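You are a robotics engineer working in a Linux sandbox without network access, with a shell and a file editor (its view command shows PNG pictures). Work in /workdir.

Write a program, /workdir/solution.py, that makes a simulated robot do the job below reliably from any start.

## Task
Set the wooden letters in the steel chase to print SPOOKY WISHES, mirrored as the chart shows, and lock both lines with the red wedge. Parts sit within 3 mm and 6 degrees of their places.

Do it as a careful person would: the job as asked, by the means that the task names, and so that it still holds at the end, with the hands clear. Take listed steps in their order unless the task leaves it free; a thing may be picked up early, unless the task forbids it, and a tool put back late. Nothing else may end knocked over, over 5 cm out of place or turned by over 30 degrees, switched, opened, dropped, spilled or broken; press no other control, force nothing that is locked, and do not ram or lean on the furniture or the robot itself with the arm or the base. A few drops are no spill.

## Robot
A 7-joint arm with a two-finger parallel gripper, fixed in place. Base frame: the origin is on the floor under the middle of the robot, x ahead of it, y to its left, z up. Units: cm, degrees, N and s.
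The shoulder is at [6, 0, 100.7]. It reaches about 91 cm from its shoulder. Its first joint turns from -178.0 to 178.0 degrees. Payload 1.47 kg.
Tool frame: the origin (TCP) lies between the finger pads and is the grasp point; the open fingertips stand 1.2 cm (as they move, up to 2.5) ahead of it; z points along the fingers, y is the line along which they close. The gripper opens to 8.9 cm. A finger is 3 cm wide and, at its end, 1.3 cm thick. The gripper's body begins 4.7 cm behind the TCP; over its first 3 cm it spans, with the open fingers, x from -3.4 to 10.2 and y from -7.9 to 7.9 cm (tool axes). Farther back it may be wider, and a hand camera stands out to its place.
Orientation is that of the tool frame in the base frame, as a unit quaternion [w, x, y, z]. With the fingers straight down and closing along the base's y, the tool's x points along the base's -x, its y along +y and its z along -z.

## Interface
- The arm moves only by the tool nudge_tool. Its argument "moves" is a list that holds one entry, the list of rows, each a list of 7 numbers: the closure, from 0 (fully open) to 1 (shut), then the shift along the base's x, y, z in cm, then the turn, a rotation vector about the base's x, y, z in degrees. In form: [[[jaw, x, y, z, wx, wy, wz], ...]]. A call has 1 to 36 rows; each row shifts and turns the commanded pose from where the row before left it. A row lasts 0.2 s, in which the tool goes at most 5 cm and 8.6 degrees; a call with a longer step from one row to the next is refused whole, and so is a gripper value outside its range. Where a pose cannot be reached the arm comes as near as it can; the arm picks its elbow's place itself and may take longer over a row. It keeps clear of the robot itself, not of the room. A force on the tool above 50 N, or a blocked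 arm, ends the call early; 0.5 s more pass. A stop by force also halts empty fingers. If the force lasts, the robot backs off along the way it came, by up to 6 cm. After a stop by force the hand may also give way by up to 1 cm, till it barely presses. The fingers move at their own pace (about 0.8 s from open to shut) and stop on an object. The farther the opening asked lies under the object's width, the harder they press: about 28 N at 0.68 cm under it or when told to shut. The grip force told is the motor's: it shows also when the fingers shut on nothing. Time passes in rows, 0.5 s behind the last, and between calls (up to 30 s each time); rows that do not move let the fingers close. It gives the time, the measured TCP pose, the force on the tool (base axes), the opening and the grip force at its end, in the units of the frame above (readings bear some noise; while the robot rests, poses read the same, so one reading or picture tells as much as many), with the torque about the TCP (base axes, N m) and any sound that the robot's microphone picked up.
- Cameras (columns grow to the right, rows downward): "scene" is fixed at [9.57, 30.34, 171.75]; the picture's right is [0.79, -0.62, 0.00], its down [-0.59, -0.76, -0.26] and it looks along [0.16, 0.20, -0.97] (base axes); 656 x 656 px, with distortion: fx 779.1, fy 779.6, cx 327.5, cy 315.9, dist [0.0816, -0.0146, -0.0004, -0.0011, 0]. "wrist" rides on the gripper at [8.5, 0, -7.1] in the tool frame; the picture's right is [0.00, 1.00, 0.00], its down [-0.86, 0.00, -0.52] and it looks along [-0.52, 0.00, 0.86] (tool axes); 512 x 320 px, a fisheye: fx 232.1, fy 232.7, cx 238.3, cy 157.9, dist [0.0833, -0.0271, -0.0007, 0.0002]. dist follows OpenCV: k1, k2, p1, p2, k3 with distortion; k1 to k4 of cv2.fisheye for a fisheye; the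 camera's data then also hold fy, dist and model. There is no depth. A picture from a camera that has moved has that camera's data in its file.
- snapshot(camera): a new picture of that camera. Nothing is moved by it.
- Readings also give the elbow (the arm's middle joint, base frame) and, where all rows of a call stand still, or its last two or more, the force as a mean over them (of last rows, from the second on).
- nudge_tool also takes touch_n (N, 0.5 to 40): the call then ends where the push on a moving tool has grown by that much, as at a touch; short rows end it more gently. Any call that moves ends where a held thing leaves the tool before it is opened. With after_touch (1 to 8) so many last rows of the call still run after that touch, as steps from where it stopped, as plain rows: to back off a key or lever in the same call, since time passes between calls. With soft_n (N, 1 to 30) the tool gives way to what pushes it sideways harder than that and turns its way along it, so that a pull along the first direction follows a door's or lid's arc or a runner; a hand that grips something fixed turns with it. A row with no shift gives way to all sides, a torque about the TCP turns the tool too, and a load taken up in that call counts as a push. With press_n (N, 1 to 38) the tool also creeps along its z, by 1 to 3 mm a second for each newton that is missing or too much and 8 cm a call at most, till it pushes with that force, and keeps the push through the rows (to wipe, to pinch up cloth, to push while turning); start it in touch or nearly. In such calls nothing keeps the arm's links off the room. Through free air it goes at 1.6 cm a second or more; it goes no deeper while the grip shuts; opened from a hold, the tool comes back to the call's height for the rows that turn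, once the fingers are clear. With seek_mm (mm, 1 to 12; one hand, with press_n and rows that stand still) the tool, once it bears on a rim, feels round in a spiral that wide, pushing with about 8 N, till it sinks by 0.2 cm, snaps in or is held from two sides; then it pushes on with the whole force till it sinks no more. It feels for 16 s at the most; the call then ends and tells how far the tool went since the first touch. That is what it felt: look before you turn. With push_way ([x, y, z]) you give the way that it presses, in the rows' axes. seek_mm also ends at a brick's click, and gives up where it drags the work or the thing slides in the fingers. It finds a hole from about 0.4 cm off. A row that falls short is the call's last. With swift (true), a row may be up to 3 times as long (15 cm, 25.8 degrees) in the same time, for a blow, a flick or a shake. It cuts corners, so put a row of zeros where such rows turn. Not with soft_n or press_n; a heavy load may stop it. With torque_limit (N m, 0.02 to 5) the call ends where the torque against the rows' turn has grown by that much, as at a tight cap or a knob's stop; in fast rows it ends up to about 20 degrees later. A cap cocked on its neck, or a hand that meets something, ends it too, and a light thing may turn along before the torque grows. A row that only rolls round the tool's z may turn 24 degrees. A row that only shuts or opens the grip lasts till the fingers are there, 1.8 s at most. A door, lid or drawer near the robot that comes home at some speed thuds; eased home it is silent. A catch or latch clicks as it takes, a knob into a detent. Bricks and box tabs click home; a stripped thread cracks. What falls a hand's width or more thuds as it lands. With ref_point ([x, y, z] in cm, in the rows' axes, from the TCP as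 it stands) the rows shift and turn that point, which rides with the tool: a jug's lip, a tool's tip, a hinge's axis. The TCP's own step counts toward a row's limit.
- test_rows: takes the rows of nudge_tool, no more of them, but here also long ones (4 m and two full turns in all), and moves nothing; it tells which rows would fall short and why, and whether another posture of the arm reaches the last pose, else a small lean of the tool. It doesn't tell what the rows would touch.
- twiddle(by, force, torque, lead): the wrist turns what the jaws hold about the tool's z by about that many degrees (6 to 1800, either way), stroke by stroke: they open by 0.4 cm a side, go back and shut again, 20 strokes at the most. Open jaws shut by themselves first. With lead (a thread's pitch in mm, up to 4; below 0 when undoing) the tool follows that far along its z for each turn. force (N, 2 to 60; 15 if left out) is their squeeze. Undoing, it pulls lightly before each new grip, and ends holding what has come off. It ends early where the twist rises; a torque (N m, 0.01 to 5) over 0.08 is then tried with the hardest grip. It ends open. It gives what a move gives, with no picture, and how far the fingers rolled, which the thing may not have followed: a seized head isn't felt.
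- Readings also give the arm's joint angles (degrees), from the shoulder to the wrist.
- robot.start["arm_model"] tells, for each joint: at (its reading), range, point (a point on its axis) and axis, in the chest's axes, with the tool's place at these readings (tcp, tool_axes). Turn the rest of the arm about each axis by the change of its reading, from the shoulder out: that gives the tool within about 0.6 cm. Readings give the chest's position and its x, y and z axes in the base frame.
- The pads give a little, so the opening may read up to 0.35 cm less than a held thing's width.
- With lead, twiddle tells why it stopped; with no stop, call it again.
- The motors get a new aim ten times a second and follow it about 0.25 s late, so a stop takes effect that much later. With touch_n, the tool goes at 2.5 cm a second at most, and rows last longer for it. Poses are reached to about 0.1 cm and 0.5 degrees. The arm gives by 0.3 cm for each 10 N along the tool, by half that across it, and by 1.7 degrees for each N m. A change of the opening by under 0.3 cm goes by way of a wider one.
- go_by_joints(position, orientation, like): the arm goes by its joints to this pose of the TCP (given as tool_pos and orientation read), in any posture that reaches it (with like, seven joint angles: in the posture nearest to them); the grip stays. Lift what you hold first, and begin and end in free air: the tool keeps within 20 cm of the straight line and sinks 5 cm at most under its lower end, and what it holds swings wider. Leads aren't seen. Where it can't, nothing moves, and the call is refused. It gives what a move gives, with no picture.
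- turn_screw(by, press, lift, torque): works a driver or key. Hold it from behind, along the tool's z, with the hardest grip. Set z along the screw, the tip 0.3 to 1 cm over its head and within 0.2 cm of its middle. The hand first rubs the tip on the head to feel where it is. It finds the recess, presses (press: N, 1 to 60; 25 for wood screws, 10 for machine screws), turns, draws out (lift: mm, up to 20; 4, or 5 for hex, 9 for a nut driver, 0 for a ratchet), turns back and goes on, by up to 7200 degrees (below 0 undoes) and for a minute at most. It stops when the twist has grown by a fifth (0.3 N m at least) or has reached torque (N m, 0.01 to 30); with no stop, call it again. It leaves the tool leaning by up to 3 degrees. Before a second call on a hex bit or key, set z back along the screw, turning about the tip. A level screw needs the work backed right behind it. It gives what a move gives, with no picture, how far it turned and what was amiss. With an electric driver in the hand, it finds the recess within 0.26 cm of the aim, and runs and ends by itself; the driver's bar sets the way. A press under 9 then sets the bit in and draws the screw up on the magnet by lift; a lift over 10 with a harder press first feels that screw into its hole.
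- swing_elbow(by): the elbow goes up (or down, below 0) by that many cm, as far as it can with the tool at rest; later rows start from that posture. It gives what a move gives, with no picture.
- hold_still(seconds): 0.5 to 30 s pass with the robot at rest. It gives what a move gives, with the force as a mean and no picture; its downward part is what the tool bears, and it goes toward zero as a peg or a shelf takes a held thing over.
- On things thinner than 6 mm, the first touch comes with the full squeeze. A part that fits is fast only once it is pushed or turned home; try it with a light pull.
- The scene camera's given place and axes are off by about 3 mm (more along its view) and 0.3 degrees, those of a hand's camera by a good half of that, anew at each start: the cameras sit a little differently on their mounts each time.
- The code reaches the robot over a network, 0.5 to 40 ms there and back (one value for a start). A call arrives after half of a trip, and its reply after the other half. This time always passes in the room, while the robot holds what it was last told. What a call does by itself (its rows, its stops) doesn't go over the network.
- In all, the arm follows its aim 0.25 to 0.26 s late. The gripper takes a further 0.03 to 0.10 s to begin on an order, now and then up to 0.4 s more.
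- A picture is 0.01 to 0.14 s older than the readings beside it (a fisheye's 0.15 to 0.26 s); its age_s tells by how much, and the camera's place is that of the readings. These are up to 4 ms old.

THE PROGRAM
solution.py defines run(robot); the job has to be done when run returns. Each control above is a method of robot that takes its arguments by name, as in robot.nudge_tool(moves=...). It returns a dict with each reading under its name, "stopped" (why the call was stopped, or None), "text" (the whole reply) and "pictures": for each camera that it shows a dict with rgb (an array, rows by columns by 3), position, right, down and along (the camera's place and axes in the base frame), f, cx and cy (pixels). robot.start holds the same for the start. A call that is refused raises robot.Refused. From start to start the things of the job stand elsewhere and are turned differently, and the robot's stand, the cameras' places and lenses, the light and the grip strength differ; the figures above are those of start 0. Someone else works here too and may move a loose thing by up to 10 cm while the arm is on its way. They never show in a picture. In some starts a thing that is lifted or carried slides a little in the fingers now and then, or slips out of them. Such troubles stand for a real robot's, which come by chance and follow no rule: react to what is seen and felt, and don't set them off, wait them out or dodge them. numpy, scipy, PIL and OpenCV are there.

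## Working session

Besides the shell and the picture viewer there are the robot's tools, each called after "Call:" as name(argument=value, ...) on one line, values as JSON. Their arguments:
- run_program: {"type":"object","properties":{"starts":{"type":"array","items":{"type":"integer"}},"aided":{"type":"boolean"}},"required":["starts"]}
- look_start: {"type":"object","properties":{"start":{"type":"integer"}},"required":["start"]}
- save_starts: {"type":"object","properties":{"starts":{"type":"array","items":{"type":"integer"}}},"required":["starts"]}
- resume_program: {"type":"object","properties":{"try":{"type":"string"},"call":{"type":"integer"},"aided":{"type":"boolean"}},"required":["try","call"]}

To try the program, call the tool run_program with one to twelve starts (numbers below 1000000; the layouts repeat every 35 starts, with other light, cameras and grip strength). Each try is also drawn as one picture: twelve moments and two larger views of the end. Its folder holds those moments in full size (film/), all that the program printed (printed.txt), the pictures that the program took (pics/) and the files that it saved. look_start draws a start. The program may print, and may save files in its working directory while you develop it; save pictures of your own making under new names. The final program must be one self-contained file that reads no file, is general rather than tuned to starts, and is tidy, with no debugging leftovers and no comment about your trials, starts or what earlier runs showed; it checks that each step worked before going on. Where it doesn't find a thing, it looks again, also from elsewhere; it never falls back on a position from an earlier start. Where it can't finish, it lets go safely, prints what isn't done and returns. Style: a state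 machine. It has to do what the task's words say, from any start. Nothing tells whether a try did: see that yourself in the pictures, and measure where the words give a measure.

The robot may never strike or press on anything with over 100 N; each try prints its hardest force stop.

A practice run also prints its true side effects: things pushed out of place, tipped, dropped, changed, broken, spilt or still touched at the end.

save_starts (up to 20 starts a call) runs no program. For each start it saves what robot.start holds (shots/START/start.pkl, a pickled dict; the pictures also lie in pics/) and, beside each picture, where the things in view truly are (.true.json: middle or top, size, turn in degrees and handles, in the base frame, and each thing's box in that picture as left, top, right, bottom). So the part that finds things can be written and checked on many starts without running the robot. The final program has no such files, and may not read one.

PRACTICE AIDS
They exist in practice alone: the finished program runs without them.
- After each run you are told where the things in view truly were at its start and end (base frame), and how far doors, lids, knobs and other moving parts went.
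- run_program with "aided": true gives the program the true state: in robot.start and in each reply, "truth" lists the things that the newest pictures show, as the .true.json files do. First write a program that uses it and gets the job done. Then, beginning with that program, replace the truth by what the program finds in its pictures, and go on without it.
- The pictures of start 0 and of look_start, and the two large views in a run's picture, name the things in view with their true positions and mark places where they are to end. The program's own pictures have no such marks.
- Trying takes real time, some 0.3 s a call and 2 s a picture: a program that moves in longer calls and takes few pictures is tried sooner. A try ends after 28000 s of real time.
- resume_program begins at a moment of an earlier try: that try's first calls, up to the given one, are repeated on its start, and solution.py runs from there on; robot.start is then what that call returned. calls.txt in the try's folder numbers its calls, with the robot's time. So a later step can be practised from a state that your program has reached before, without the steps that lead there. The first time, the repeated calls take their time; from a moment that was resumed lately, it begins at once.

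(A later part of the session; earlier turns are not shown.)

```bash
cd /workdir && cat src/f_plan.py; cat lg.sh show.sh vv.py ed.py
```

```text
# ---------------------------------------------------------------- planning

PITCHES = (0, 10, -10, 20, -20, 30, -30, 45, 60)
DEPTHS = (0.95, 0.55, 1.4)  # of the fingertips under the top of what they grip
RELEASE = 0.4  # how far the fingers open to let go
HOVER = 2.8  # above a place in the chase: clear of the letters that stand in it
APPROACH = 3.0  # above a grasp


@dataclass
class Grasp:
    tool: np.ndarray  # in the part's frame
    width: float
    cost: float = 0.0

    @property
    def crosswise(self):
        """Whether the fingers close across the letter, so that one stands between it and the letter before."""
        return abs(self.tool[0, 1]) > 0.7


@dataclass
class Plan:
    """One part's way from where it lies to a goal: in the chase, or on the mat for a better grasp."""
    part: Part
    grasp: Grasp
    pick: np.ndarray
    goal: np.ndarray
    line: object = None
    final: bool = False
    opening: float = 0.0

    @property
    def place(self):
        """The tool's pose with the part at its goal."""
        return self.goal @ self.grasp.tool

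    def starts_at(self, tool):
        distance, angle = apart(tool, raised(self.pick, APPROACH))
        return distance < 2.5 and angle < 25


@functools.cache
def grasps_on(name, up, by_corners):
    """The ways to grip a block, or the wedge's handle, from the side that is up: by faces or by corners."""
    corners, up, grasps = SHAPES[name][-1].corners, np.array(up), []
    first, second = [axis * np.ptp(corners, axis=0) for axis in (X, Y, Z) if not axis @ up]
    ways = (first + second, first - second) if by_corners else (first, second)
    for across in [sign * unit(way) for way in ways if name != WEDGE or not way[2] for sign in (1, -1)]:
        frame = pose((corners.min(0) + corners.max(0)) / 2, np.column_stack([np.cross(across, up), across, up]))
        side, half, top = carry(inv(frame), corners).max(0)
        side = 0.5 if by_corners else side
        pad = np.array([(x, 0, finger_tip(2 * half) - back)
                        for x in np.linspace(-PAD, PAD, 30) for back in np.arange(0, 3, 0.1)])
        depths = DEPTHS if up[2] > 0 else (*DEPTHS, 2 * top - 0.6, 2 * top - 0.25)
        for pitch, depth in itertools.product(PITCHES, depths):
            x, _, z = carry(down([0, 0, 0], 0, pitch), pad).T
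            height = top - depth - z.min()
            x = x[abs(z + height) < top]
            flush = (side - 0.1 - x.max(), 0.1 - side - x.min())
            for offset in (*flush, *np.linspace(-1, 1, 5 if up[2] > 0 else 9) - x.mean()):
                held = (x + offset)[abs(x + offset) < side]
                if len(held) > 30:
                    cost = abs(pitch) * (0.02 if pitch > 0 else 0.03) + 100 / len(held) + 0.6 * abs(held.mean())
                    grasps.append(Grasp(frame @ down([offset, 0, height], 0, pitch), 2 * half, cost))
    return grasps


def grasps_of(part, by_corners=False):
    return grasps_on(part.name, tuple(nearest_axis(part.pose[2, :3])), by_corners)


def cheapest(options, extra, accept):
    """The accepted option of least cost; extra(option) adds to its given cost and is worked out on need."""
    queue = [(cost, index, False, option) for index, (cost, option) in enumerate(options) if np.isfinite(cost)]
    heapq.heapify(queue)
    while queue:
        cost, index, complete, option = heapq.heappop(queue)
        if complete and accept(option):
            return option
        if not complete and np.isfinite(cost := cost + extra(option)):
            heapq.heappush(queue, (cost, index, True, option))
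    return None


class Planner:
    """Chooses grasps, goals, viewpoints and routes that the arm reaches and that keep the hand clear."""

    def __init__(self, arm, bench):
        self.arm, self.bench = arm, bench
        self.verdicts, self.failed, self.used = {}, [], []

    def reachable(self, *stops):
        """Asks the robot, once for all poses that are much alike."""
        key = tuple(np.rint(np.concatenate([np.r_[T[:3, 3] / 3, T[:3, :3].ravel() * 8] for T in (self.arm.aim, *stops)])))
        if key not in self.verdicts:
            self.verdicts[key] = self.arm.can_reach(list(stops))
        return self.verdicts[key]

    def crowding(self, obstacles, T, opening, roomy=0.0):
        """What it costs that the hand stands so near other things; infinite where it would touch one."""
        fingers, body = hand_at(T, opening)
        near = obstacles.clearance(fingers)
        if near < 0.08:
            return np.inf
        far = obstacles.clearance(body)
        if far < 0.3:
            return np.inf
        return 4 * max(0.0, roomy - near) + 2 * max(0.0, 0.8 - far) + 0.5 * self.bench.intrusion(body)

    def entry(self, name, line, grasp):
        """Where a part so held goes down into the chase, how far the fingers jut out before it, and the room left."""
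        if name == WEDGE:
            return self.bench.chase @ WEDGE_PLACE, 0.0, np.inf
        half, end, jut = WIDTHS[name] / 2, self.bench.line_end(line), 0.0
        if self.bench.lines[line]:
            fingers = hand_at(grasp.tool, grasp.width)[0]
            jut = fingers[fingers[:, 2] < TYPE_HIGH, 0].max(initial=half) - half
        room = end - jut - 2 * half + HALF_LENGTH
        return self.bench.chase @ pose([end - jut - min(0.35, room / 2) - half, LINES[line][0], BED]), jut, room

    def pick_cost(self, plan, obstacles):
        """What the grasp costs where the part lies, and how far the fingers had best open for it."""
        width = plan.grasp.width
        if obstacles.clearance(hand_at(plan.pick, width)[0]) < 0.08:
            return np.inf, width
        tried = 2.0 * sum(np.all(np.array(apart(plan.pick, T)) < (1.5, 12)) for T in self.failed)
        return min((self.crowding(obstacles, plan.pick, width + spare, 0.4) + 0.5 * (1.4 - spare) + tried, width + spare)
                   for spare in (1.4, 0.7))

    def choose(self, part, options, held=False):
        """The best of these plans for a part; one that is held already only has to get to its goal."""
        scene, picks = self.bench.scene(part), {}
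        at_pick, at_goal = Obstacles(scene + placed(part.pose, SHAPES[part.name][:-1])), Obstacles(scene)

        def extra(plan):
            key = plan.pick.tobytes()
            if key not in picks:
                picks[key] = (0.0, plan.grasp.width) if held else self.pick_cost(plan, at_pick)
            cost, plan.opening = picks[key]
            opening = plan.grasp.width + RELEASE * (not (plan.final and plan.grasp.crosswise))
            return cost + self.crowding(at_goal, raised(plan.place, 0.1), opening) if np.isfinite(cost) else cost

        def accept(plan):
            there = [] if held else [raised(plan.pick, APPROACH), plan.pick, raised(plan.pick, APPROACH)]
            return self.reachable(*there, raised(plan.place, HOVER), plan.place)

        def effort(plan):
            ready = held or plan.starts_at(self.arm.aim)
            return plan.grasp.cost + (0 if held else strain(plan.pick)) + strain(plan.place) + 0.7 * (not ready)

        return cheapest([(cost + effort(plan), plan) for cost, plan in options], extra, accept)

    def into_chase(self, part, line, choosy):
        """A plan that sets an upright part in its place; if choosy, only with a firm grasp and room to spare."""
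        options = []
        for grasp in grasps_of(part) if part.upright else []:
            for turn in (0, 180) if part.name in EITHER_WAY else (0,):
                turned = Grasp(spin(Z * turn) @ grasp.tool, grasp.width, grasp.cost)
                goal, jut, room = self.entry(part.name, line, turned)
                delicate = room < 0.8 or grasp.crosswise and grasp.cost > 0.9
                if room > 0.15 and not (choosy and delicate):
                    cost = min(4 * jut, 1.5) + 0.5 * grasp.crosswise + 2 * delicate
                    options.append((cost, Plan(part, turned, part.pose @ grasp.tool, goal, line, True)))
        return self.choose(part, options)

    def free_spots(self, part, count=3):
        """Roomy places on the mat, within easy reach and not far from the part."""
        spots = carry(self.bench.chase, patch((11, 33), (-4, 11), 0, 1.5))
        others, needed = Obstacles(self.bench.scene(part)), 6.0 if part.name == WEDGE else 4.5
        room = np.array([others.distance(spot[None] + Z, needed) for spot in spots])
        stretch = np.linalg.norm((spots - ARM_ROOT)[:, :2], axis=1)
        cost = needed - room + 0.3 * np.maximum(abs(stretch - 53) - 7, 0) + 0.02 * np.linalg.norm(spots - part.middle, axis=1)
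        cost += sum(2 * (np.linalg.norm(spots - T[:3, 3], axis=1) < 4) for T in self.used)
        cost[room < needed - 2.3] = np.inf
        chosen = []
        while len(chosen) < count and np.isfinite(cost.min()):
            chosen.append((cost.min(), spots[cost.argmin()]))
            cost[np.linalg.norm(spots - chosen[-1][1], axis=1) < 4] = np.inf
        return chosen

    def onto_mat(self, part, held=None, righting=False, by_corners=False):
        """A plan that puts a part down in the open; righting turns it a quarter towards standing upright.

        A block may be let go a little short of that quarter: it sinks onto its face by itself.
        """
        spots, options = self.free_spots(part), []
        up, shortfalls = nearest_axis(part.pose[2, :3]), (0,) if part.name == WEDGE else (0, 0.27)
        for grasp in [held] if held else grasps_of(part, by_corners):
            across, pick = nearest_axis(grasp.tool[:3, 1]), part.pose @ grasp.tool
            sides = [side for side in (np.cross(across, up), np.cross(up, across)) if side[2] > up[2]]
            for top in [unit(side + short * up) for side in sides for short in shortfalls] if righting else [up]:
                turn = pose(rotation=np.array([np.cross(across, top), across, top]))
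                place = lying(part.name, turn, np.zeros(3)) @ grasp.tool
                lowest = min(points[:, 2].min() for points in hand_at(place, grasp.width))
                if lowest < 0.05 or tilt_of(place) < 118:
                    continue
                for (cost, spot), heading in itertools.product(spots, range(90, 271, 45)):
                    goal = level(spot, bearing_of(spot - ARM_ROOT) + heading) @ place @ inv(grasp.tool)
                    swing = abs(wrap(yaw_of(goal @ grasp.tool) - yaw_of(pick)))
                    cost += swing / 400 + abs(heading - 180) / 200 + 2 * max(0.0, 0.3 - lowest)
                    options.append((cost, Plan(part, grasp, pick, goal)))
        return self.choose(part, options, held is not None)

    def push(self, part):
        """The tool's pose behind a letter in the chase, to push it along with shut fingers; or None."""
        obstacles, options = Obstacles(self.bench.scene(part)), []
        for grasp in grasps_of(part):
            fingers = hand_at(grasp.tool, 0)[0]
            lead = fingers[fingers[:, 2] < TYPE_HIGH, 0].max(initial=-np.inf)
            if np.isfinite(lead):
                T = part.pose @ pose([-WIDTHS[part.name] / 2 - lead - 0.4, 0, 0.1]) @ grasp.tool
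                options.append((grasp.cost + strain(T) + apart(T, self.arm.aim)[1] / 100, T))
        ahead = pose(self.bench.chase[:3, 0] * 2)
        return cheapest(options, lambda T: self.crowding(obstacles, T, 0) + self.crowding(obstacles, ahead @ T, 0),
                        lambda T: self.reachable(raised(T, HOVER), T, ahead @ T))

    def viewpoint(self, point, distance, unlike=()):
        """A tool pose whose camera has a point in plain sight, from another side than the eyes in unlike; or None."""
        obstacles, options = Obstacles(self.bench.scene()), []
        for turn, pitch in itertools.product(range(0, 360, 30), (22, 8, -8, -25, 35)):
            T = down([0, 0, 0], yaw_of(self.bench.chase) + turn, pitch)
            sight = T[:3, :3] @ unit(Z - 0.4 * X)
            T[:3, 3] = point - distance * sight - T[:3, :3] @ MOUNT[:3, 3]
            cost = strain(T) + abs(swing_between(self.arm.aim, T)) / 150 + abs(pitch - 22) / 25
            cost += sum(8 * max(0.0, 1 - np.linalg.norm(unit(point - eye) - sight)) for eye in unlike)
            options.append((cost, T))

        def extra(T):
            fingers, body = hand_at(T, self.arm.opening)
            eye = carry(T, MOUNT[:3, 3])
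            hidden = cast(placed(self.bench.chart, CHART), eye, point[None])[1][0] < distance
            tight = min(obstacles.clearance(fingers), obstacles.clearance(body)) < 1.5
            return np.inf if hidden or tight else self.bench.intrusion(body)

        return cheapest(options, extra, self.reachable)

    def route(self, goal, part=None, grasp=None):
        """The stops on a short, clear way from where the tool is to the goal, with the part that it holds."""
        start, obstacles = self.arm.aim, Obstacles(self.bench.scene(part))
        load = [] if grasp is None else [carry(inv(grasp.tool), points_of(part.name))]
        along, back = self.bench.chase[:3, :2].T

        def room(T):
            groups = hand_at(T, self.arm.opening) + [carry(T, points) for points in load]
            return min(obstacles.clearance(points) for points in groups), self.bench.intrusion(groups[1])

        ends, known = [(T, *room(T)) for T in (start, goal)], {}

        def free(T, ease):
            """The hand keeps a cm off everything, or nearly as much as at an end of the way near that end."""
            near, intrusion = room(T)
            needed, allowed = 1.0, 0.0
            for end, near_there, intrusion_there in ends:
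                away = ease * np.dot(apart(T, end), (1, 0.15))
                needed, allowed = min(needed, near_there + away), max(allowed, intrusion_there + min(0, 1 - 2 * away))
            return near > needed - 0.08 and intrusion < allowed + 0.2

        def clear(A, B, ease):
            key = (A.tobytes(), B.tobytes(), ease)
            if key not in known:
                known[key] = all(free(T, ease) for T in leg(A, B, 1.2, 6)[::-1])
            return known[key]

        def asides(T):
            return [pose(shift) @ T for shift in (0 * X, 8 * along, -back * max(0.0, self.bench.local(T[:3, 3])[1] + 3))]

        ways = []
        for lift, A, B in itertools.product((0, 1.2, 2.5, 5, 9, 14, 20), asides(start), asides(goal)):
            high = [raised(T, max(start[2, 3], goal[2, 3]) + lift - T[2, 3]) for T in (start, A, B, goal)]
            ways += [[*high, goal], [A, *high[1:3], B, goal]]
        ways.sort(key=lambda stops: sum(apart(A, B)[0] for A, B in zip([start] + stops, stops)))
        for ease, stops in itertools.product((0.15, 0.03), ways):
            if all(clear(A, B, ease) for A, B in zip([start] + stops, stops)) and self.reachable(*stops):
                return stops
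        raise Trouble("there is no clear way for the hand")


#!/bin/bash
# compact view of a log: states on one line, with notable lines kept
d=$(ls -td /workdir/runs/*$1* | head -1); echo -n "$(basename $d): "
python - $d/log.txt <<'PY'
import sys,re
out='';last=None;call=''
for l in open(sys.argv[1]):
    l=l.rstrip()
    m=re.match(r'\s+#(\d+) (\S+)',l)
    if m:
        call=m.group(1)
        if 'SHORT' in l or 'thud' in l or 'click' in l or 'above' in l or 'blocked' in l or 'left' in l or 'leave' in l: out+=' {'+re.sub(r'yaw.*J \[.*?\]','',l.strip())[:90]+'}'
        elif ' n1  ' in l and ('stopped' in l): out+='*'
        continue
    if l.startswith('PRINT'): out+=' <<#'+call+l[5:]+'>>'; continue
    if l.startswith('  slack'): out+='('+l.split()[1]+')'; continue
    if 'find_held' in l:
        q=[float(x) for x in re.findall(r'-?\d+\.\d*',l)]
        if q[0]<.68 or max(map(abs,q[1:4]))>.33 or max(map(abs,q[4:]))>.01: out+='[%.2f d%.1f,%.1f,%.1f r%.0f]'%(*q[:4],max(map(abs,q[4:])))
        continue
    if 'read_block' in l:
        w=l.split(); out+='['+w[1]+w[2]+(' f'+w[-1] if w[2]=='S' else '')+']'; continue
    if 'find_loose' in l: out+='['+' '.join(l.split('|')[0].split()[1:])+']'; continue
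    if l.startswith('  plan'):
        if last=='APPROACH':
            m=re.search(r'G \[.*?\] yaw (\S+) tilt (\S+)',l); out+='%s%d%s'%('x' if abs(abs(float(m.group(1)))-90)<45 else '|',round(float(m.group(2))),'>mat' if 'False' in l else '')
        continue
    if l.startswith('  loose'): out+=re.sub(r"[ ']|missing|\[\]",'',l[l.index('missing'):]); continue
    if l.startswith(' '): continue
    w=l.split() or ['?']; last=w[0]
    if w[0]=='APPROACH': out+='\n#'+call+' '+(w+[''])[1]+' '
    elif w[0] not in('CHOOSE','BRING','RELEASE','GRASP','SLIDE','LOCATE','SURVEY','RETIRE'): out+=' '+w[0].lower()[:3]
o=out.replace(" ins"," i").replace(" che(","(").split("\n"); res=[]; key=lambda x:re.sub(r'[\d.#]','',x)
for x in o:
    if len(res)>1 and key(x)==key(res[-1]) and '>mat' in x: continue
    res.append(x)
t=" ".join(x[:330] for x in res); t=re.sub(r' <<#\d+ bring: x>> rec','',t); t=re.sub(r' yaw[^>]*>>','>>',t)
t=re.sub(r'#\d+ (\w) \[(0\.8[5-9]|0\.9\d)\1( f0.0(0[4-9]|[1-9]\d))?\](\|-?\d+) i(\*?)\(-?0\.[012]\d\)',r'\1\5\6',t)
t=t.replace('stopped in row','row').replace('the held thing left the tool','SLIP').replace('the arm was stopped on its way','stopped').replace('SPOOKY WISHES is set and locked.','DONE')
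print(t[:1500]+(' ... '+t[-250:] if len(t)>1500 else ''))
PY
show(){ n=$(grep -nE "^ +#[0-9]+ " runs/$1/log.txt | awk -F'[# ]+' -v c=$2 '$2+0>=c{split($1,a,":"); print a[1]; exit}'); sed -n "$n,\$p" runs/$1/log.txt | grep -v " test " | head -$3 | cut -c1-${4:-150}; }
from tv import *
def load(run,n):
    c=L(f'runs/{run}/v{n:03d}.pkl'); v=View(c['pic'],c['camera'],c['tool'],c['opening']); v.c=c; return v
def plain(v,z=2,crop=None): return draw(v,[],z,crop)
def around(v,p,w=160,h=120):
    u=v.project(np.array(p)); return (int(np.clip(u[0]-w/2,0,512-w)),int(np.clip(u[1]-h/2,0,320-h)),w,h)
def truth(v,name=''):
    C=v.c['chase']; t=v.c['truth']
    if t is None: return []
    if isinstance(t,dict): t=t.get('things',t)
    return [x for x in t if name in x['name']]
if __name__=='__main__':
    run=sys.argv[1]; z=float(sys.argv[2]); ns=[int(a) for a in sys.argv[3:]]
    ims=[]
    for n in ns:
        im=plain(load(run,n),z); cv2.putText(im,str(n),(5,20),0,.7,(0,255,255),2); ims.append(im)
    mont(ims,2 if len(ims)<=6 else 3,'m.png')
def bench_of(v):
    b=Bench(); c=v.c; b.chase,b.chart,b.holder=c['chase'],c['chart'],c['holder']
    b.loose=[Part(*q) for q in c['loose']]; b.lines=tuple([Part(*q) for q in l] for l in c['lines']); return b
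def sub(path, old, new, count=1):
    p='/workdir/src/'+path if '/' not in path else path
    s=open(p).read()
    assert s.count(old)>=1, (path, old[:60])
    assert count!=1 or s.count(old)==1, ('many',path, old[:60])
    open(p,'w').write(s.replace(old,new))
def between(path, start, end, new):
    p='/workdir/src/'+path
    s=open(p).read(); i=s.index(start); j=s.index(end,i+1) if end else len(s)
    open(p,'w').write(s[:i]+new+s[j:])
```

```bash
cd /workdir && ls runs | tail -12; du -sh runs; ./lg.sh 022_start4; echo; ./lg.sh 022_start25
```

```text
019_start7
020_start5
021_start15
021_start32
021_start5
021_start9
022_start1
022_start22
022_start25
022_start3
022_start4
022_start50
1.5G	runs
022_start4: [wedge] sea[wedge 0.86 err 0.1 t0/0] #37 S [0.94S f0.008]|0 <<#52 DROP [5.83 2.09 7.01]>> sea #57 S [0.77S f0.025]|0 <<#68 grasp: the fingers did not close on S>> rec sea #73 S [0.86S f0.003]|0 #78 S [0.76K] <<#83 approach: S is not where it was seen>> rec sea #96 S [0.79S f-0.014]|0 #101 S [0.83S f0.018]|0 i(0.01) #135 P [0.94P]x30>mat set P|0 #182 O [0.86O]|10 <<#197 DROP [17.95  2.64  8.17] ya>> sea O|10* #223 O [0.83O]|10 <<#237 DROP [9.39 1.77 8.52]>> sea[O 0.18 err 6.4 t0/90][O] sea[O 0.58 err 0.1 t90/90] #319 O x60>mat set #336 O [0.94O]|10 i(1.03) clo(0.05) #367 K [0.88K]|10 {#378 603s n5  [38.21 10.41  7.  ]  row 5: SLIP; the com} <<#378 grasp: stopped>> rec sea K|10 #403 Y [0.96Y]|10 <<#417 DROP [-1.77  2.32  8.49] ya>> sea {#421 659s n14  [-1.81  2.42 14.64]   SHORT} <<#421 search: stopped>> rec sea[Y] sea[Y] W|0 I|0 S|0 H|0* E|0 #607 S [0.92S f0.006]|20 S|20 <<#633 no way was found to fetch Y>> <<#634 Not finished. Set so far: SPOOK / WISHES; the wedge is not in.>> <<#634 time 955 calls 634 views 112>>

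022_start25: [wedge] sea[wedge 0.85 err 0.1 t0/0] #37 S [0.93S f0.008]x0 i*(0.01) #59 P [0.96P]x30>mat set #76 P [0.96P]x0 i(2.16) clo(0.14) #106 O [0.88O]x0 i(2.16) clo(0.03) #136 O [0.93O]|10 <<#150 DROP [11.43  3.49  9.73] ya>> sea #155 O [0.75O]|0 i(-0.01) K|0 Y|0 W|0 #240 I [0.96I]|0 <<#254 DROP [ 5.92 -2.49  7.93] ya>> sea I|0 #279 S [0.95S f0.001]|0 i(0.13) #299 H [0.55I] <<#304 approach: H is not where it was seen>> rec sea #309 H  {#317 522s n27  [23.37 15.95 15.33]   SHORT} <<#317 approach: stopped>> rec sea #321 H [0.00S f0.000] <<#326 approach: H is not where it was seen>> rec sea #331 H [0.00S f0.000] <<#336 approach: H is not where it was seen>> rec sea #341 H [0.00S f0.000] <<#346 approach: H is not where it was seen>> rec sea #351 H [0.91H]|0 <<#360 grasp: the fingers met something on the way down to H>> rec sea #365 H [0.62H] <<#370 approach: H is not where it was seen>> rec sea #375 H [0.92H]x20 i*(2.03) clo(0.13) #410 E [0.93E]|0 <<#424 DROP [11.42 -0.55  8.09] ya>> sea #445 Y [0.00S f0.000] <<#450 approach: Y is not where it was seen>> rec #451 E [0.95E]|0 i(0.47) clo(0.13) S|10 #507 wedge |0 <<#521 DROP [-6.27 -0.31  9.5 ] ya>> sea[wedge 0.81 err 0.2 t0/0] #552 wedge |0 i(0.06) <<#581 DONE>> <<#581 time 916 calls 581 views 90>>
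```

```bash
cd /workdir && . ./show.sh; show 022_start4 403 75 170
```

```text
    #403 view 69 
  slack 0.07
CHOOSE K
  plan Y [14.62  3.08  0.  ] yaw 145.0 tilt 0 | G [-0.3   0.    3.85] yaw -180.0 tilt 10.0 op 4.2 | goal [-4.71  2.35  0.5 ] yaw 0.0 tilt 0 True cpu 0.1
APPROACH Y
    #405 640s n1  [-2.24  2.2   7.7 ] yaw -0.2 tilt 170 F [-1.  0. -0.] op 4.2 J [ 55 -44  71 -45]  
    #407 643s n12  [14.87  2.86  7.08] yaw -34.7 tilt 170 F [-0. -1.  1.] op 4.2 J [ 43 -42  83 -18]  
    #408 view 70 
      read_block 0.96 Y [14.58  2.98  0.  ] yaw 145.0 tilt 0 flip 0.355
  plan Y [14.58  2.98  0.  ] yaw 145.0 tilt 0 | G [-0.3   0.    3.85] yaw -180.0 tilt 10.0 op 4.2 | goal [-4.71  2.35  0.5 ] yaw 0.0 tilt 0 True cpu 0.8
GRASP Y
    #411 646s n6  [14.7   2.8   6.92] yaw -34.7 tilt 170 F [ 0.  0. -1.] op 4.2 J [ 43 -42  83 -18]  
    #412 648s n9 5 [14.82  2.88  3.87] yaw -35.2 tilt 170 F [-1.  0.  1.] op 4.2 J [ 44 -44  80 -17]  
    #413 650s n1  [14.85  2.89  3.89] yaw -35.2 tilt 170 F [ 1. -0.  0.] op 2.78 J [ 44 -44  80 -17]  
    #414 651s n5  [14.74  2.9   6.98] yaw -35.2 tilt 170 F [-0.  0.  1.] op 2.78 J [ 44 -43  84 -18]  
    #416 655s n14  [2.01 2.64 8.36] yaw -126.4 tilt 170 F [ 1.  0. -0.] op 2.78 J [ 34 -23  87  68]  
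    #417 656s n4  [-1.77  2.32  8.49] yaw -157.5 tilt 170 F [-0.  0.  0.] op 3.53 J [ 31 -19  76 102]  
PRINT DROP [-1.77  2.32  8.49] ya
PRINT bring: x
RECOVER Y
    #418 658s n7  [-1.92  2.5  11.53] yaw -157.4 tilt 170 F [-0.  0.  0.] op 3.53 J [ 31 -19  81 102]  
CHOOSE 
SEARCH 
    #421 659s n14  [-1.81  2.42 14.64] yaw -157.4 tilt 170 F [-1. -0.  0.] op 3.53 J [ 28 -16  88 100]  SHORT
PRINT search: the arm was stopped on its way
RECOVER 
CHOOSE 
SEARCH 
    #424 662s n14  [-4.38 -2.39 14.99] yaw -119.7 tilt 158 F [-0.  0. -0.] op 3.53 J [ -1 -23  62  81]  
    #425 view 71 
    #428 665s n6  [-2.61 -4.46 16.43] yaw -120.2 tilt 158 F [-1.  2.  0.] op 3.53 J [ -1 -24  59  83]  
    #429 view 72 
    #432 669s n9  [-15.03  -5.15  16.27] yaw -89.7 tilt 158 F [ 0. -0.  1.] op 3.53 J [  7 -25  58  59]  
    #433 view 73 
    #436 674s n15  [25.94 12.65 16.09] yaw -89.7 tilt 158 F [-0. -0.  0.] op 3.53 J [ 10 -13  41  16]  
    #437 view 74 
    #440 678s n9  [40.92 10.7  16.31] yaw -89.7 tilt 158 F [-1.  0.  0.] op 3.53 J [13 -8 37 -1]  
    #441 view 75 
    #444 681s n7  [41.97 -3.32 16.24] yaw -89.8 tilt 158 F [-0. -0. -0.] op 3.53 J [17  1 26 -9]  
    #445 view 76 
    #448 685s n8  [25.96 -1.21 16.5 ] yaw -90.0 tilt 158 F [0. 1. 0.] op 3.53 J [ 18 -16  28  22]  
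    #449 view 77 
    #452 691s n17  [-19.52   0.51  14.8 ] yaw -60.0 tilt 145 F [ 0. -1. -1.] op 3.53 J [ 18 -38  35  35]  
    #453 view 78 
    #456 696s n15  [19.62  5.43 16.14] yaw -60.0 tilt 158 F [ 0. -0.  0.] op 3.53 J [ 35 -17  36  -8]  
    #457 view 79 
    #460 700s n10  [35.63  7.37 16.04] yaw -60.0 tilt 158 F [-1. -1. -1.] op 3.53 J [ 37 -11  39 -27]  
    #461 view 80 
    #464 704s n9  [36.65 -5.63 16.09] yaw -60.1 tilt 158 F [ 1.  0. -0.] op 3.53 J [ 52  11  30 -44]  
    #465 view 81 
    #468 708s n9  [20.72 -5.66 16.35] yaw -60.1 tilt 158 F [-0. -0.  0.] op 3.53 J [ 50  -5  26 -13]  
    #469 view 82 
  loose W[43. -3.]0/0.83 I[33.  5.]0/0.83 S[44.  8.]0/0.83 E[20. -5.]0/0.84 H[18.  8.]0/0.82 S[11.  5.]0/0.83 wedge[32. -6.]0/0.00 missing ['Y']
CHOOSE 
SEARCH 
    #472 713s n8  [ 2.61 -4.64 16.24] yaw -60.1 tilt 158 F [-0. -0.  1.] op 3.53 J [ 38 -28  34  20]  
    #473 view 83 
    #476 716s n7  [-12.36  -4.58  16.31] yaw -60.1 tilt 158 F [-0.  1. -0.] op 3.53 J [ 32 -36  47  32]  
    #477 view 84 
    #480 722s n15  [28.84 13.67 16.38] yaw -60.1 tilt 158 F [-0. -0.  0.] op 3.53 J [ 38 -22  47 -16]  
    #481 view 85 
    #484 726s n9  [43.82 11.47 16.32] yaw -60.1 tilt 158 F [-1. -0.  1.] op 3.53 J [ 42 -20  49 -30]  
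    #485 view 86 
    #488 730s n7  [44.71 -2.75 16.36] yaw -60.1 tilt 158 F [-0.  1.  1.] op 3.53 J [ 58  -6  35 -40]  
    #489 view 87 
    #492 734s n10  [28.53 -0.76 16.32] yaw -60.0 tilt 158 F [-0.  0.  0.] op 3.53 J [ 52 -13  30 -18]  
    #493 view 88 
    #496 740s n18  [-20.    0.6  14.8] yaw -60.1 tilt 145 F [-0. -0. -0.] op 3.53 J [ 23 -42  37  36]  
    #497 view 89 
    #498 745s n15  [19.48  5.42 16.59] yaw -60.0 tilt 158 F [ 0. -0.  0.] op 3.53 J [ 43 -24  37  -3]  
    #499 view 90 
    #500 749s n10  [35.63  7.36 16.27] yaw -60.0 tilt 158 F [-0. -0.  0.] op 3.53 J [ 45 -19  40 -22]  
    #501 view 91 
    #502 753s n7  [36.72 -5.7  16.2 ] yaw -60.0 tilt 158 F [-0. -0.  0.] op 3.53 J [ 67   1  30 -37]  
    #503 view 92 
```

```bash
cd /workdir && python vv.py 022_start4 1.4 71 72 73 78 && head -8 runs/022_start4/log.txt | cut -c1-200; grep -m2 "chase \[" runs/022_start4/log.txt
```

```text
LOCATE 
    #2 4s go_by_joints  [ 23.92  35.94 106.7 ] yaw -116.5 F [ 0. -1. -0.] op 8.85 J [ 20  20  48 -16]  
    #3 view 1 [-0.18 -0.1  -0.16]
    #4 7s n11  [18.66 64.28 99.88] yaw -135.0 F [-0.  0.  0.] op 8.85 J [ 51 -48  60  63]  
    #5 view 2 
  chase [23.   66.89 75.  ] -45.15721595822693 chart [-1.13 15.75 -0.  ] yaw -5.2 tilt 0
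SURVEY 
    #8 10s n12  [17.12  4.47 18.54] yaw -90.1 tilt 158 F [ 0. -0.  1.] op 8.85 J [ 50 -46  48  45]  
  chase [23.   66.89 75.  ] -45.15721595822693 chart [-1.13 15.75 -0.  ] yaw -5.2 tilt 0
```

View /workdir/m.png

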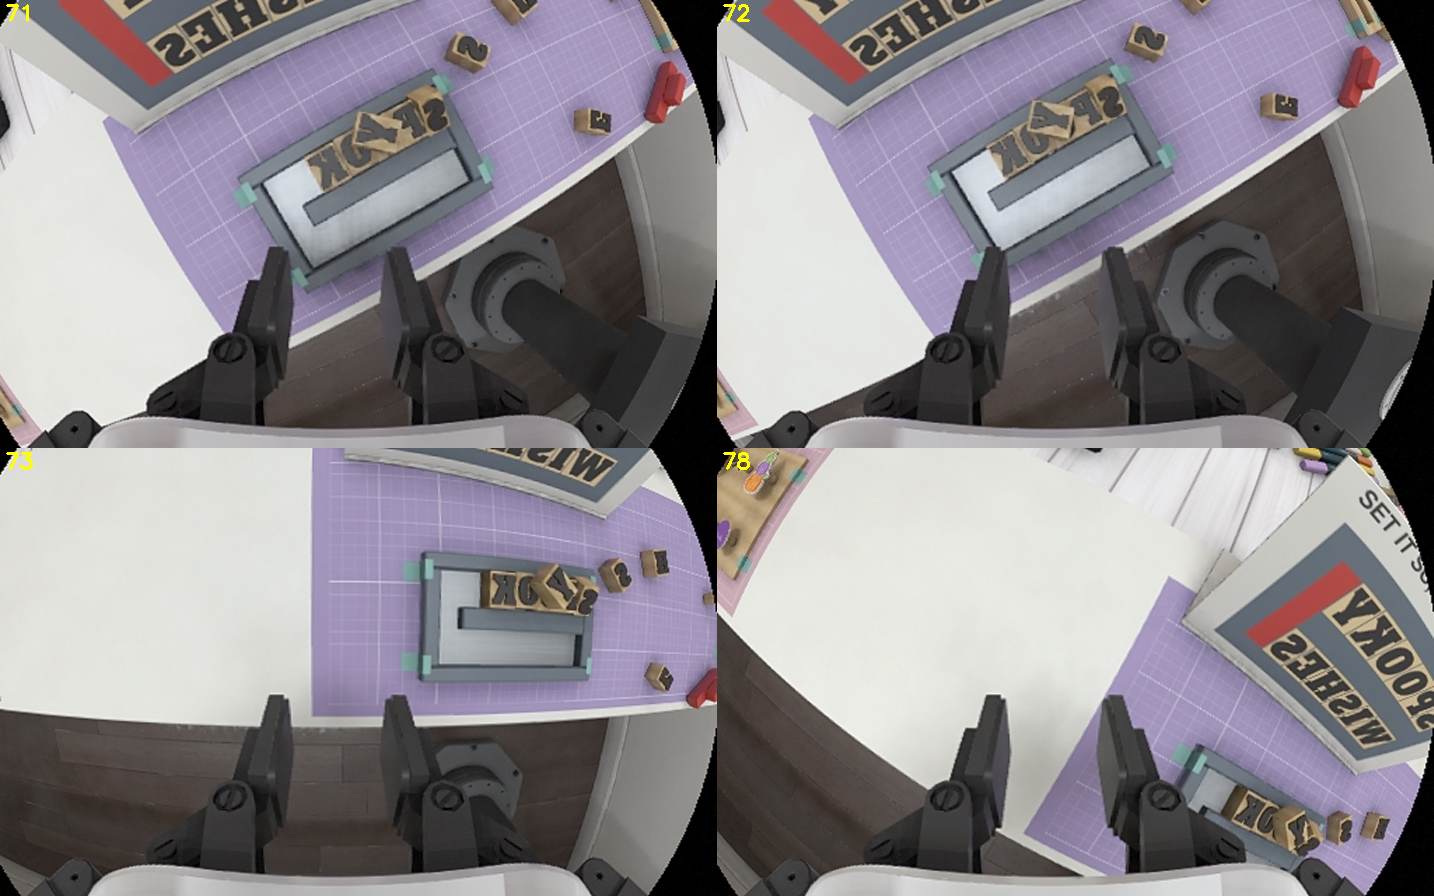

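```bash
cd /workdir && . ./show.sh; show 022_start25 299 92 175 | grep -v "^CHOOSE\|^RECOVER\|^SEARCH\| n1  "
```

```text
    #299 view 45 
  slack 0.13
  plan H [22.58 16.15  0.  ] yaw 12.3 tilt 0 | G [ 0.   -0.25  3.56] yaw -90.0 tilt 20.0 op 3.8 | goal [-2.43 -2.35  0.5 ] yaw 0.0 tilt 0 True cpu 0.9
APPROACH H
    #303 508s n22  [22.62 15.9   6.35] yaw -77.7 tilt 160 F [-0.  1. -0.] op 3.78 J [133  56  44 -32]  
    #304 view 46 
      read_block 0.55 I [22.56 15.93  0.  ] yaw 7.2 tilt 0 flip 0.007
PRINT approach: H is not where it was seen
    #305 510s n7  [22.63 15.89  9.58] yaw -77.7 tilt 160 F [ 1.  1. -0.] op 3.78 J [131  54  47 -30]  
    #308 513s n8  [22.61 10.71 15.24] yaw -89.8 tilt 158 F [ 0.  1. -1.] op 3.78 J [120  48  43 -16]  
    #309 view 47 
  loose E[23.  1.]0/0.84 S[17. 13.]0/0.83 wedge[34.  3.]0/0.00 H[23. 16.]0/0.83 missing []
  plan H [22.93 16.24  0.  ] yaw 14.7 tilt 0 | G [-0.42  0.    3.63] yaw -0.0 tilt 0.0 op 4.2 | goal [-0.82 -2.35  0.5 ] yaw 0.0 tilt 0 True cpu 0.8
APPROACH H
    #317 522s n27  [23.37 15.95 15.33] yaw 14.6 tilt 180 F [-0.  1. -1.] op 4.21 J [ 147   30   93 -100]  SHORT
PRINT approach: the arm was stopped on its way
    #320 526s n14  [27.69 13.61 15.33] yaw -30.0 tilt 158 F [1. 0. 0.] op 4.21 J [143  49  63 -83]  
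    #321 view 48 
  loose E[23.  1.]0/0.84 S[17. 13.]0/0.83 wedge[34.  3.]0/0.00 H[23. 16.]0/0.84 missing []
  plan H [22.81 16.31  0.  ] yaw 11.3 tilt 0 | G [ 0.   -0.25  3.56] yaw -90.0 tilt 20.0 op 3.8 | goal [-2.43 -2.35  0.5 ] yaw 0.0 tilt 0 True cpu 0.5
APPROACH H
    #325 534s n14  [23.1  16.04  6.48] yaw -78.7 tilt 160 F [ 1. -0. -0.] op 3.79 J [134  54  43 -30]  
    #326 view 49 
      read_block 0.00 S [22.88 15.85  0.  ] yaw 35.5 tilt 0 flip 0.000
PRINT approach: H is not where it was seen
    #327 537s n7  [22.99 15.97  9.53] yaw -78.5 tilt 160 F [-0. -1.  0.] op 3.79 J [132  52  46 -29]  
    #330 540s n8  [22.89 10.87 15.41] yaw -90.2 tilt 158 F [ 0. -1. -1.] op 3.79 J [122  46  42 -15]  
    #331 view 50 
  loose E[23.  1.]0/0.85 S[17. 13.]0/0.83 wedge[34.  3.]0/0.00 H[23. 16.]0/0.83 missing []
  plan H [22.9  16.36  0.  ] yaw 12.1 tilt 0 | G [ 0.   -1.    3.64] yaw -90.0 tilt 0.0 op 3.8 | goal [-2.13 -2.35  0.5 ] yaw 0.0 tilt 0 True cpu 0.5
APPROACH H
    #335 549s n18  [23.09 15.41  6.75] yaw -77.9 tilt 180 F [1. 1. 0.] op 3.79 J [134  43  78 -16]  
    #336 view 51 
      read_block 0.00 S [22.82 16.34  0.  ] yaw 27.7 tilt 0 flip 0.000
PRINT approach: H is not where it was seen
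    #337 552s n7  [23.1  15.38  9.74] yaw -77.9 tilt 180 F [-1. -1.  0.] op 3.79 J [133  42  81 -16]  
    #340 556s n17  [22.93 11.06 15.23] yaw -90.1 tilt 158 F [-0.  0.  0.] op 3.79 J [122  46  42 -16]  
    #341 view 52 
  loose E[23.  1.]0/0.85 S[17. 13.]0/0.83 wedge[34.  3.]0/0.00 H[23. 16.]0/0.84 missing []
  plan H [22.95 16.31  0.  ] yaw 11.1 tilt 0 | G [ 0.   -0.25  3.56] yaw -90.0 tilt 20.0 op 3.8 | goal [-2.43 -2.35  0.5 ] yaw 0.0 tilt 0 True cpu 0.3
APPROACH H
    #345 563s n9  [22.94 16.22  6.82] yaw -79.0 tilt 160 F [-0. -0.  0.] op 3.79 J [136  52  42 -29]  
    #346 view 53 
      read_block 0.00 S [22.92 15.81  0.  ] yaw 34.5 tilt 0 flip 0.000
PRINT approach: H is not where it was seen
    #347 565s n7  [22.9  15.96  9.66] yaw -79.0 tilt 160 F [ 0. -0.  1.] op 3.79 J [134  50  45 -28]  
    #350 567s n8  [22.79 10.94 15.34] yaw -89.8 tilt 158 F [-1.  1.  0.] op 3.79 J [123  46  42 -15]  
    #351 view 54 
  loose E[23.  1.]0/0.85 S[17. 13.]0/0.84 wedge[34.  3.]0/0.00 H[23. 16.]0/0.84 missing []
  plan H [22.8  16.25  0.  ] yaw 13.1 tilt 0 | G [-0.13  0.    3.85] yaw -0.0 tilt 10.0 op 4.2 | goal [-0.82 -2.35  0.5 ] yaw 0.0 tilt 0 True cpu 0.5
APPROACH H
    #355 576s n19  [22.88 15.99  7.06] yaw -164.4 tilt 169 F [-1. -1.  3.] op 4.22 J [128  39  76  74]  
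    #356 view 55 
      read_block 0.91 H [22.93 16.17  0.  ] yaw 11.2 tilt 0 flip 0.001
  plan H [22.93 16.17  0.  ] yaw 11.2 tilt 0 | G [-0.42  0.    3.63] yaw -180.0 tilt 0.0 op 4.2 | goal [-0.82 -2.35  0.5 ] yaw 0.0 tilt 0 True cpu 1.7
GRASP H
    #359 579s n7  [22.59 16.06  7.01] yaw -166.7 tilt 179 F [ 0. -2.  5.] op 4.22 J [132  45  78  73]  
    #360 580s n9 5 [22.56 16.25  6.9 ] yaw -166.5 tilt 178 F [ 0. -0.  1.] op 4.22 J [132  45  77  73] stopped in row 3: the force on the tool changed by as much as was aske 
PRINT grasp: the fingers met something on the way down to H
    #361 582s n7  [22.46 16.23  9.88] yaw -166.5 tilt 179 F [ 0. -0.  0.] op 4.22 J [131  45  81  74]  
    #364 586s n17  [18.21 13.58 15.35] yaw -150.1 tilt 158 F [ 0.  0. -0.] op 4.22 J [121  30  72  66]  
    #365 view 56 
```

```bash
cd /workdir && python vv.py 022_start25 1.3 46 47 49 51 55 56; ls runs/022_start25 | grep -v pkl; grep -n "J \[" runs/022_start25/log.txt | awk -F'J \\[' '{split($2,a," "); print a[1]}' | awk 'NR%12==0' | tr '\n' ' '
```

```text
calls.txt
film
film.png
log.txt
printed.txt
solution.py
120 159 143 157 130 159 104 150 147 147 142 139 142 141 134 121 132 136 144 135 144 121 147 143 
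```

View /workdir/m.png

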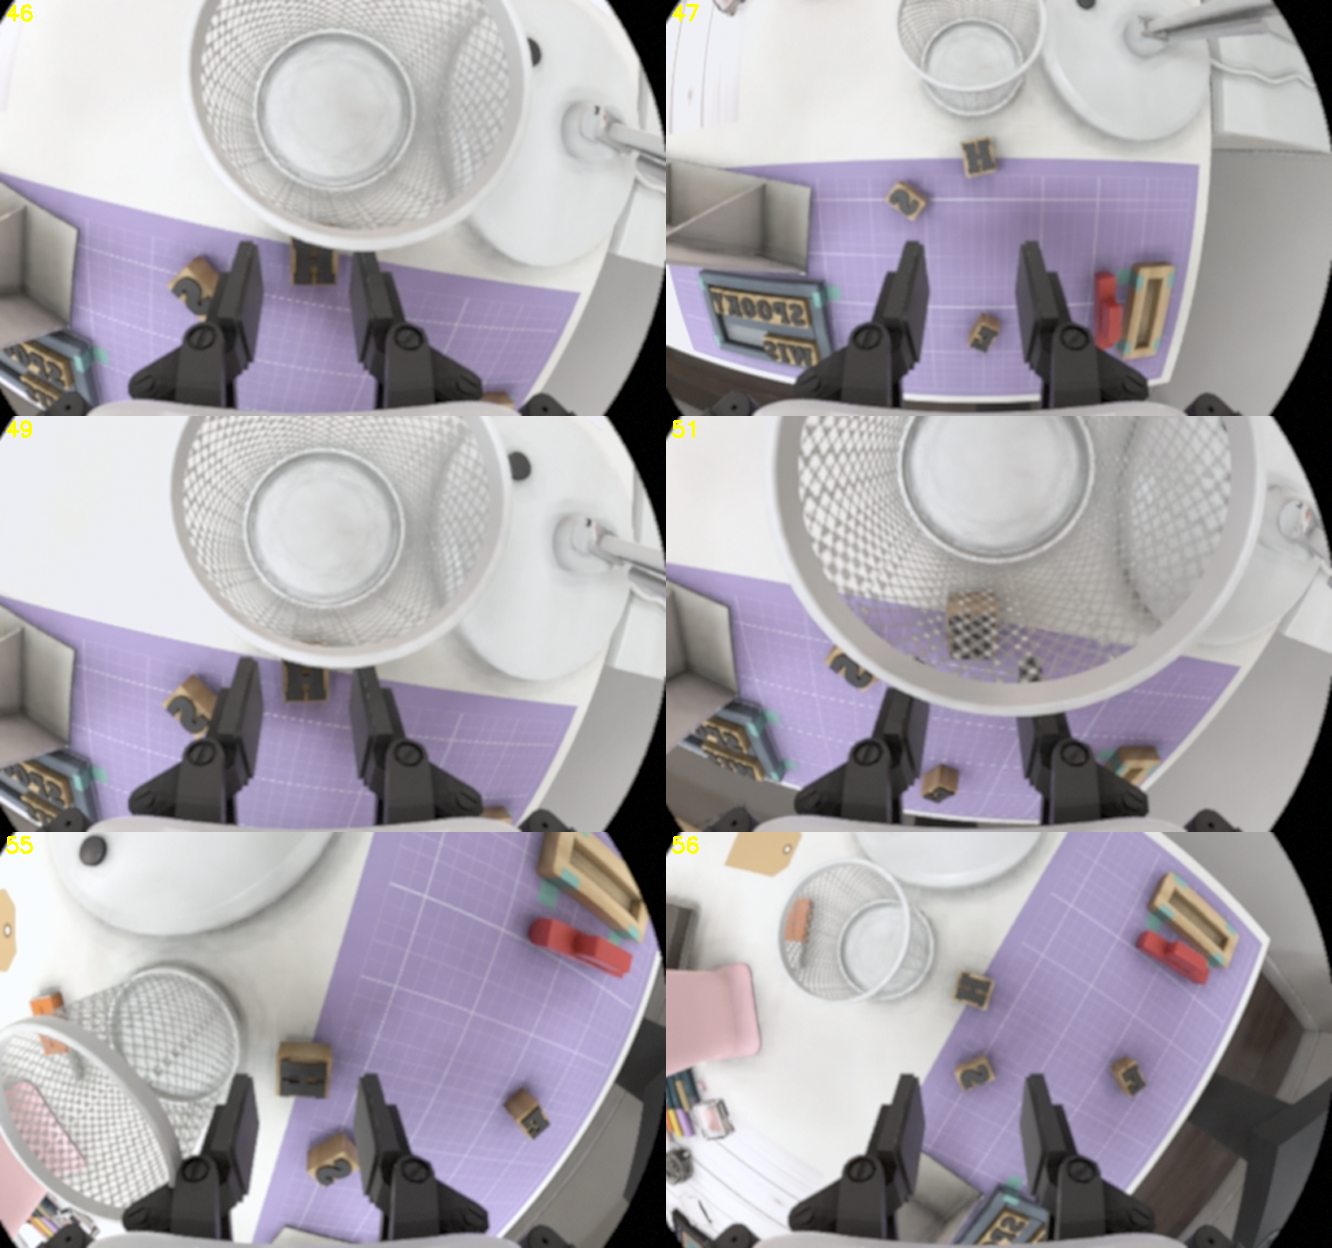

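```bash
cd /workdir && . ./show.sh; show 022_start22 55 24 175 | grep -v "^CHOOSE\|^RECOVER\|^SEARCH"; echo; show 022_start3 322 48 175 | grep -v "^CHOOSE\|^RECOVER\|^SEARCH"; cat t3.py | head -50
```

```text
    #55 103s n1  [5.47 2.35 4.47] yaw -0.1 tilt 170 F [-0. -0.  1.] op 3.19 J [150  39  58 -76]  
    #56 105s n7  [5.47 2.27 7.48] yaw -0.1 tilt 170 F [-0. -0. -1.] op 3.19 J [149  38  61 -76]  
CHECK S
    #57 view 13 
  slack 0.00
  plan P [18.04  0.45 -0.  ] yaw -113.6 tilt 0 | G [-0.33  0.    3.85] yaw -0.0 tilt 10.0 op 4.2 | goal [3.86 2.35 0.5 ] yaw 0.0 tilt 0 True cpu 0.4
APPROACH P
    #59 107s n1  [5.56 2.24 7.48] yaw -0.1 tilt 170 F [ 0. -0. -0.] op 4.19 J [149  38  61 -76]  
    #61 111s n20  [18.02  0.76  6.87] yaw -113.5 tilt 170 F [-1. -1. -0.] op 4.19 J [120  46  54  25]  
    #62 view 14 
      read_block 0.96 P [18.06  0.53 -0.  ] yaw -114.1 tilt 0 flip 0.227
  plan P [18.06  0.53 -0.  ] yaw -114.1 tilt 0 | G [-0.33  0.    3.85] yaw -0.0 tilt 10.0 op 4.2 | goal [3.86 2.35 0.5 ] yaw 0.0 tilt 0 True cpu 3.0
GRASP P
    #65 116s n4  [18.1   0.94  6.76] yaw -114.1 tilt 170 F [-0. -1. -0.] op 4.19 J [120  46  54  26]  
    #66 118s n9 5 [18.15  0.97  3.87] yaw -114.1 tilt 170 F [-0. -1.  0.] op 4.19 J [122  48  51  25]  
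    #67 119s n1  [18.22  0.83  3.97] yaw -114.0 tilt 170 F [ 0. -0. -0.] op 1.97 J [122  48  51  25]  
    #68 120s n1  [18.21  0.84  3.97] yaw -114.0 tilt 170 F [-0. -0.  0.] op 4.18 J [122  48  51  25]  
PRINT grasp: the fingers did not close on P
    #69 122s n7  [18.11  0.76  6.81] yaw -114.0 tilt 170 F [-0.  1.  0.] op 4.18 J [120  46  54  26]  
    #72 125s n10  [15.35 -4.1  15.34] yaw -119.8 tilt 158 F [0. 1. 0.] op 4.18 J [107  31  50  46]  

    #322 view 51 
    #323 577s n2  [-3.57 -2.3   6.88] yaw 179.9 tilt 180 F [-1.  0. -0.] op 2.8 J [108  66  82 112]  
    #324 580s n14 3 [-3.59 -2.38  4.05] yaw 179.9 tilt 180 F [-0.  1. -0.] op 2.8 J [109  68  80 111]  
SLIDE E
    #325 582s n8 4 [-3.37 -2.4   4.27] yaw 179.9 tilt 180 F [-1.  0.  0.] op 2.8 J [109  68  80 110] stopped in row 6: the force on the tool changed by as much as was aske 
RELEASE E
    #326 583s n1  [-3.28 -2.32  4.15] yaw 179.9 tilt 180 F [ 1. -0.  0.] op 3.16 J [109  68  79 110]  
    #327 585s n7  [-3.28 -2.38  7.3 ] yaw 179.9 tilt 180 F [ 0. -0.  0.] op 3.16 J [107  66  82 111]  
CHECK E
    #328 view 52 
  slack -0.08
  plan S [24.64 13.43  0.  ] yaw -30.0 tilt 0 | G [0.22 0.   4.05] yaw -0.0 tilt 30.0 op 4.2 | goal [-4.73 -2.35  0.5 ] yaw 0.0 tilt 0 True cpu 0.3
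APPROACH S
    #330 587s n1  [-3.18 -2.36  7.16] yaw 179.9 tilt 180 F [-0. -0.  1.] op 4.23 J [108  66  82 111]  
    #332 593s n28  [24.74 13.05  7.03] yaw -30.2 tilt 150 F [0. 0. 1.] op 4.23 J [125  83  54 -96]  
    #333 view 53 
      read_block 0.96 S [24.63 13.34  0.  ] yaw -29.5 tilt 0 flip 0.012
  plan S [24.63 13.34  0.  ] yaw -29.5 tilt 0 | G [0.22 0.   4.05] yaw -0.0 tilt 30.0 op 4.2 | goal [-4.73 -2.35  0.5 ] yaw 0.0 tilt 0 True cpu 2.9
GRASP S
    #336 597s n4  [24.75 13.06  7.03] yaw -29.9 tilt 150 F [1. 1. 0.] op 4.23 J [125  83  54 -97]  
    #337 600s n9 5 [24.75 13.41  4.17] yaw -29.9 tilt 150 F [-0. -0. -1.] op 4.23 J [128  86  54 -99]  
    #338 601s n1  [24.73 13.4   4.17] yaw -29.7 tilt 150 F [ 0. -1. -1.] op 1.99 J [128  86  54 -99]  
    #339 602s n1  [24.73 13.4   4.17] yaw -29.7 tilt 150 F [-0. -0.  1.] op 4.19 J [128  86  54 -99]  
PRINT grasp: the fingers did not close on S
    #340 604s n7  [24.76 13.5   7.03] yaw -29.7 tilt 150 F [-1. -0.  0.] op 4.19 J [126  82  54 -96]  
    #343 606s n9  [29.4  10.91 15.32] yaw -29.9 tilt 158 F [ 1. -1.  0.] op 4.19 J [114  64  61 -86]  
    #344 view 54 
  loose wedge[42. 12.]0/0.00 S[17. 16.]0/0.83 missing []
  plan S [17.45 16.42  0.  ] yaw 1.9 tilt 0 | G [-0.41  0.    3.85] yaw -0.0 tilt 10.0 op 4.2 | goal [-4.73 -2.35  0.5 ] yaw 0.0 tilt 0 True cpu 0.4
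APPROACH S
    #346 610s n1  [29.38 10.91 15.32] yaw -29.9 tilt 158 F [-0. -0. -1.] op 4.19 J [114  64  61 -86]  
    #348 613s n13  [17.17 16.43  7.08] yaw 2.0 tilt 170 F [ 1. -1. -0.] op 4.19 J [127  59  75 -93]  
    #349 view 55 
      read_block 0.96 S [17.55 16.44  0.  ] yaw 3.1 tilt 0 flip 0.012
  plan S [17.55 16.44  0.  ] yaw 3.1 tilt 0 | G [-0.41  0.    3.85] yaw -0.0 tilt 10.0 op 4.2 | goal [-4.73 -2.35  0.5 ] yaw 0.0 tilt 0 True cpu 1.4
GRASP S
    #352 616s n6  [17.24 16.46  6.95] yaw 3.3 tilt 170 F [ 0. -0.  1.] op 4.19 J [127  59  75 -94]  
    #353 618s n9 5 [17.17 16.36  5.61] yaw 3.1 tilt 170 F [-1. -1.  2.] op 4.19 J [127  60  74 -94] stopped in row 7: the force on the tool changed by as much as was aske 
PRINT grasp: the fingers met something on the way down to S
    #354 620s n7  [17.12 16.27  8.57] yaw 3.2 tilt 170 F [-0.  0. -1.] op 4.19 J [126  58  77 -94]  
from tv import *
from types import SimpleNamespace as NS
W=L('world010.pkl')
def world(s):
    C,K,H,Tw=W[s]; b=Bench(); b.chase,b.chart,b.holder=C,K,H
    for x in json.load(open(f'shots/{s}/pics/000_scene.true.json'))['things']:
        if 'letter' in x['name']: b.loose.append(Part(x['name'].split()[1].upper(),level([*x['centre'][:2],75],x['yaw'])))
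        if 'wedge' in x['name']: b.loose.append(Part(WEDGE,Tw if x['tilt']>5 else level([*x['centre'][:2],x['foot_top_z'][0]],x['yaw'])))
    return b
if __name__=='__main__':
  for s in [int(a) for a in sys.argv[1:]] or W:
    b=world(s); arm=NS(aim=b.chase@down([20,0,20],270,22),opening=4.,can_reach=lambda st:True); P=Planner(arm,b); t0=time.time(); out=[]
    for _ in range(16):
        if not b.wanted(): break
        name,line=next(iter(b.wanted().items())); part=[p for p in b.loose if p.name==name][0]
        plan=P.into_chase(part,line,not part.handled) or (tilt_of(part.pose)>45 and P.onto_mat(part,righting=True)) or P.onto_mat(part) or P.onto_mat(part,by_corners=True)
        if not plan: out.append(name+' NONE'); break
        g=plan.grasp.tool; pit=np.degrees(np.arcsin(plan.pick[2,0]))
        try:
            arm.opening=plan.opening; r1=P.route(raised(plan.pick,APPROACH)); arm.aim=raised(plan.pick,APPROACH); arm.opening=plan.grasp.width
            r2=P.route(raised(plan.goal@g,HOVER),part,plan.grasp); arm.aim=raised(plan.goal@g,HOVER); hh=max((T@inv(g))[2,3] for T in r2)-75
        except Trouble:
            hh=-1; O=Obstacles(b.scene(part)); print('  fail',name,arm.opening==plan.opening,[(b.local(T[:3,3]),round(wrap(yaw_of(T)-yaw_of(b.chase))),[round(O.clearance(q),2) for q in hand_at(T,arm.opening)]) for T in (arm.aim,raised(plan.pick,APPROACH),raised(plan.goal@g,HOVER))])
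        intr=b.intrusion(hand_at(plan.pick,plan.opening)[1])
        out.append('%s%s%s%d%s%s'%(name[0],'' if plan.final else '>mat','x' if abs(g[1,1])<.7 else '|',round(pit),' h%.0f'%hh if hh>6 or hh<0 else '',' i%.0f'%intr if intr>.5 else ''))
        if plan.final:
            b.loose.remove(part)
            if line is None: b.wedge=part
            else: part.pose=b.chase@pose([b.line_end(line)-WIDTHS[name]/2,LINES[line][0],BED]); b.lines[line].append(part)
        else: part.pose=plan.goal; part.handled=True
    print(s,', '.join(out),round(time.time()-t0))
```

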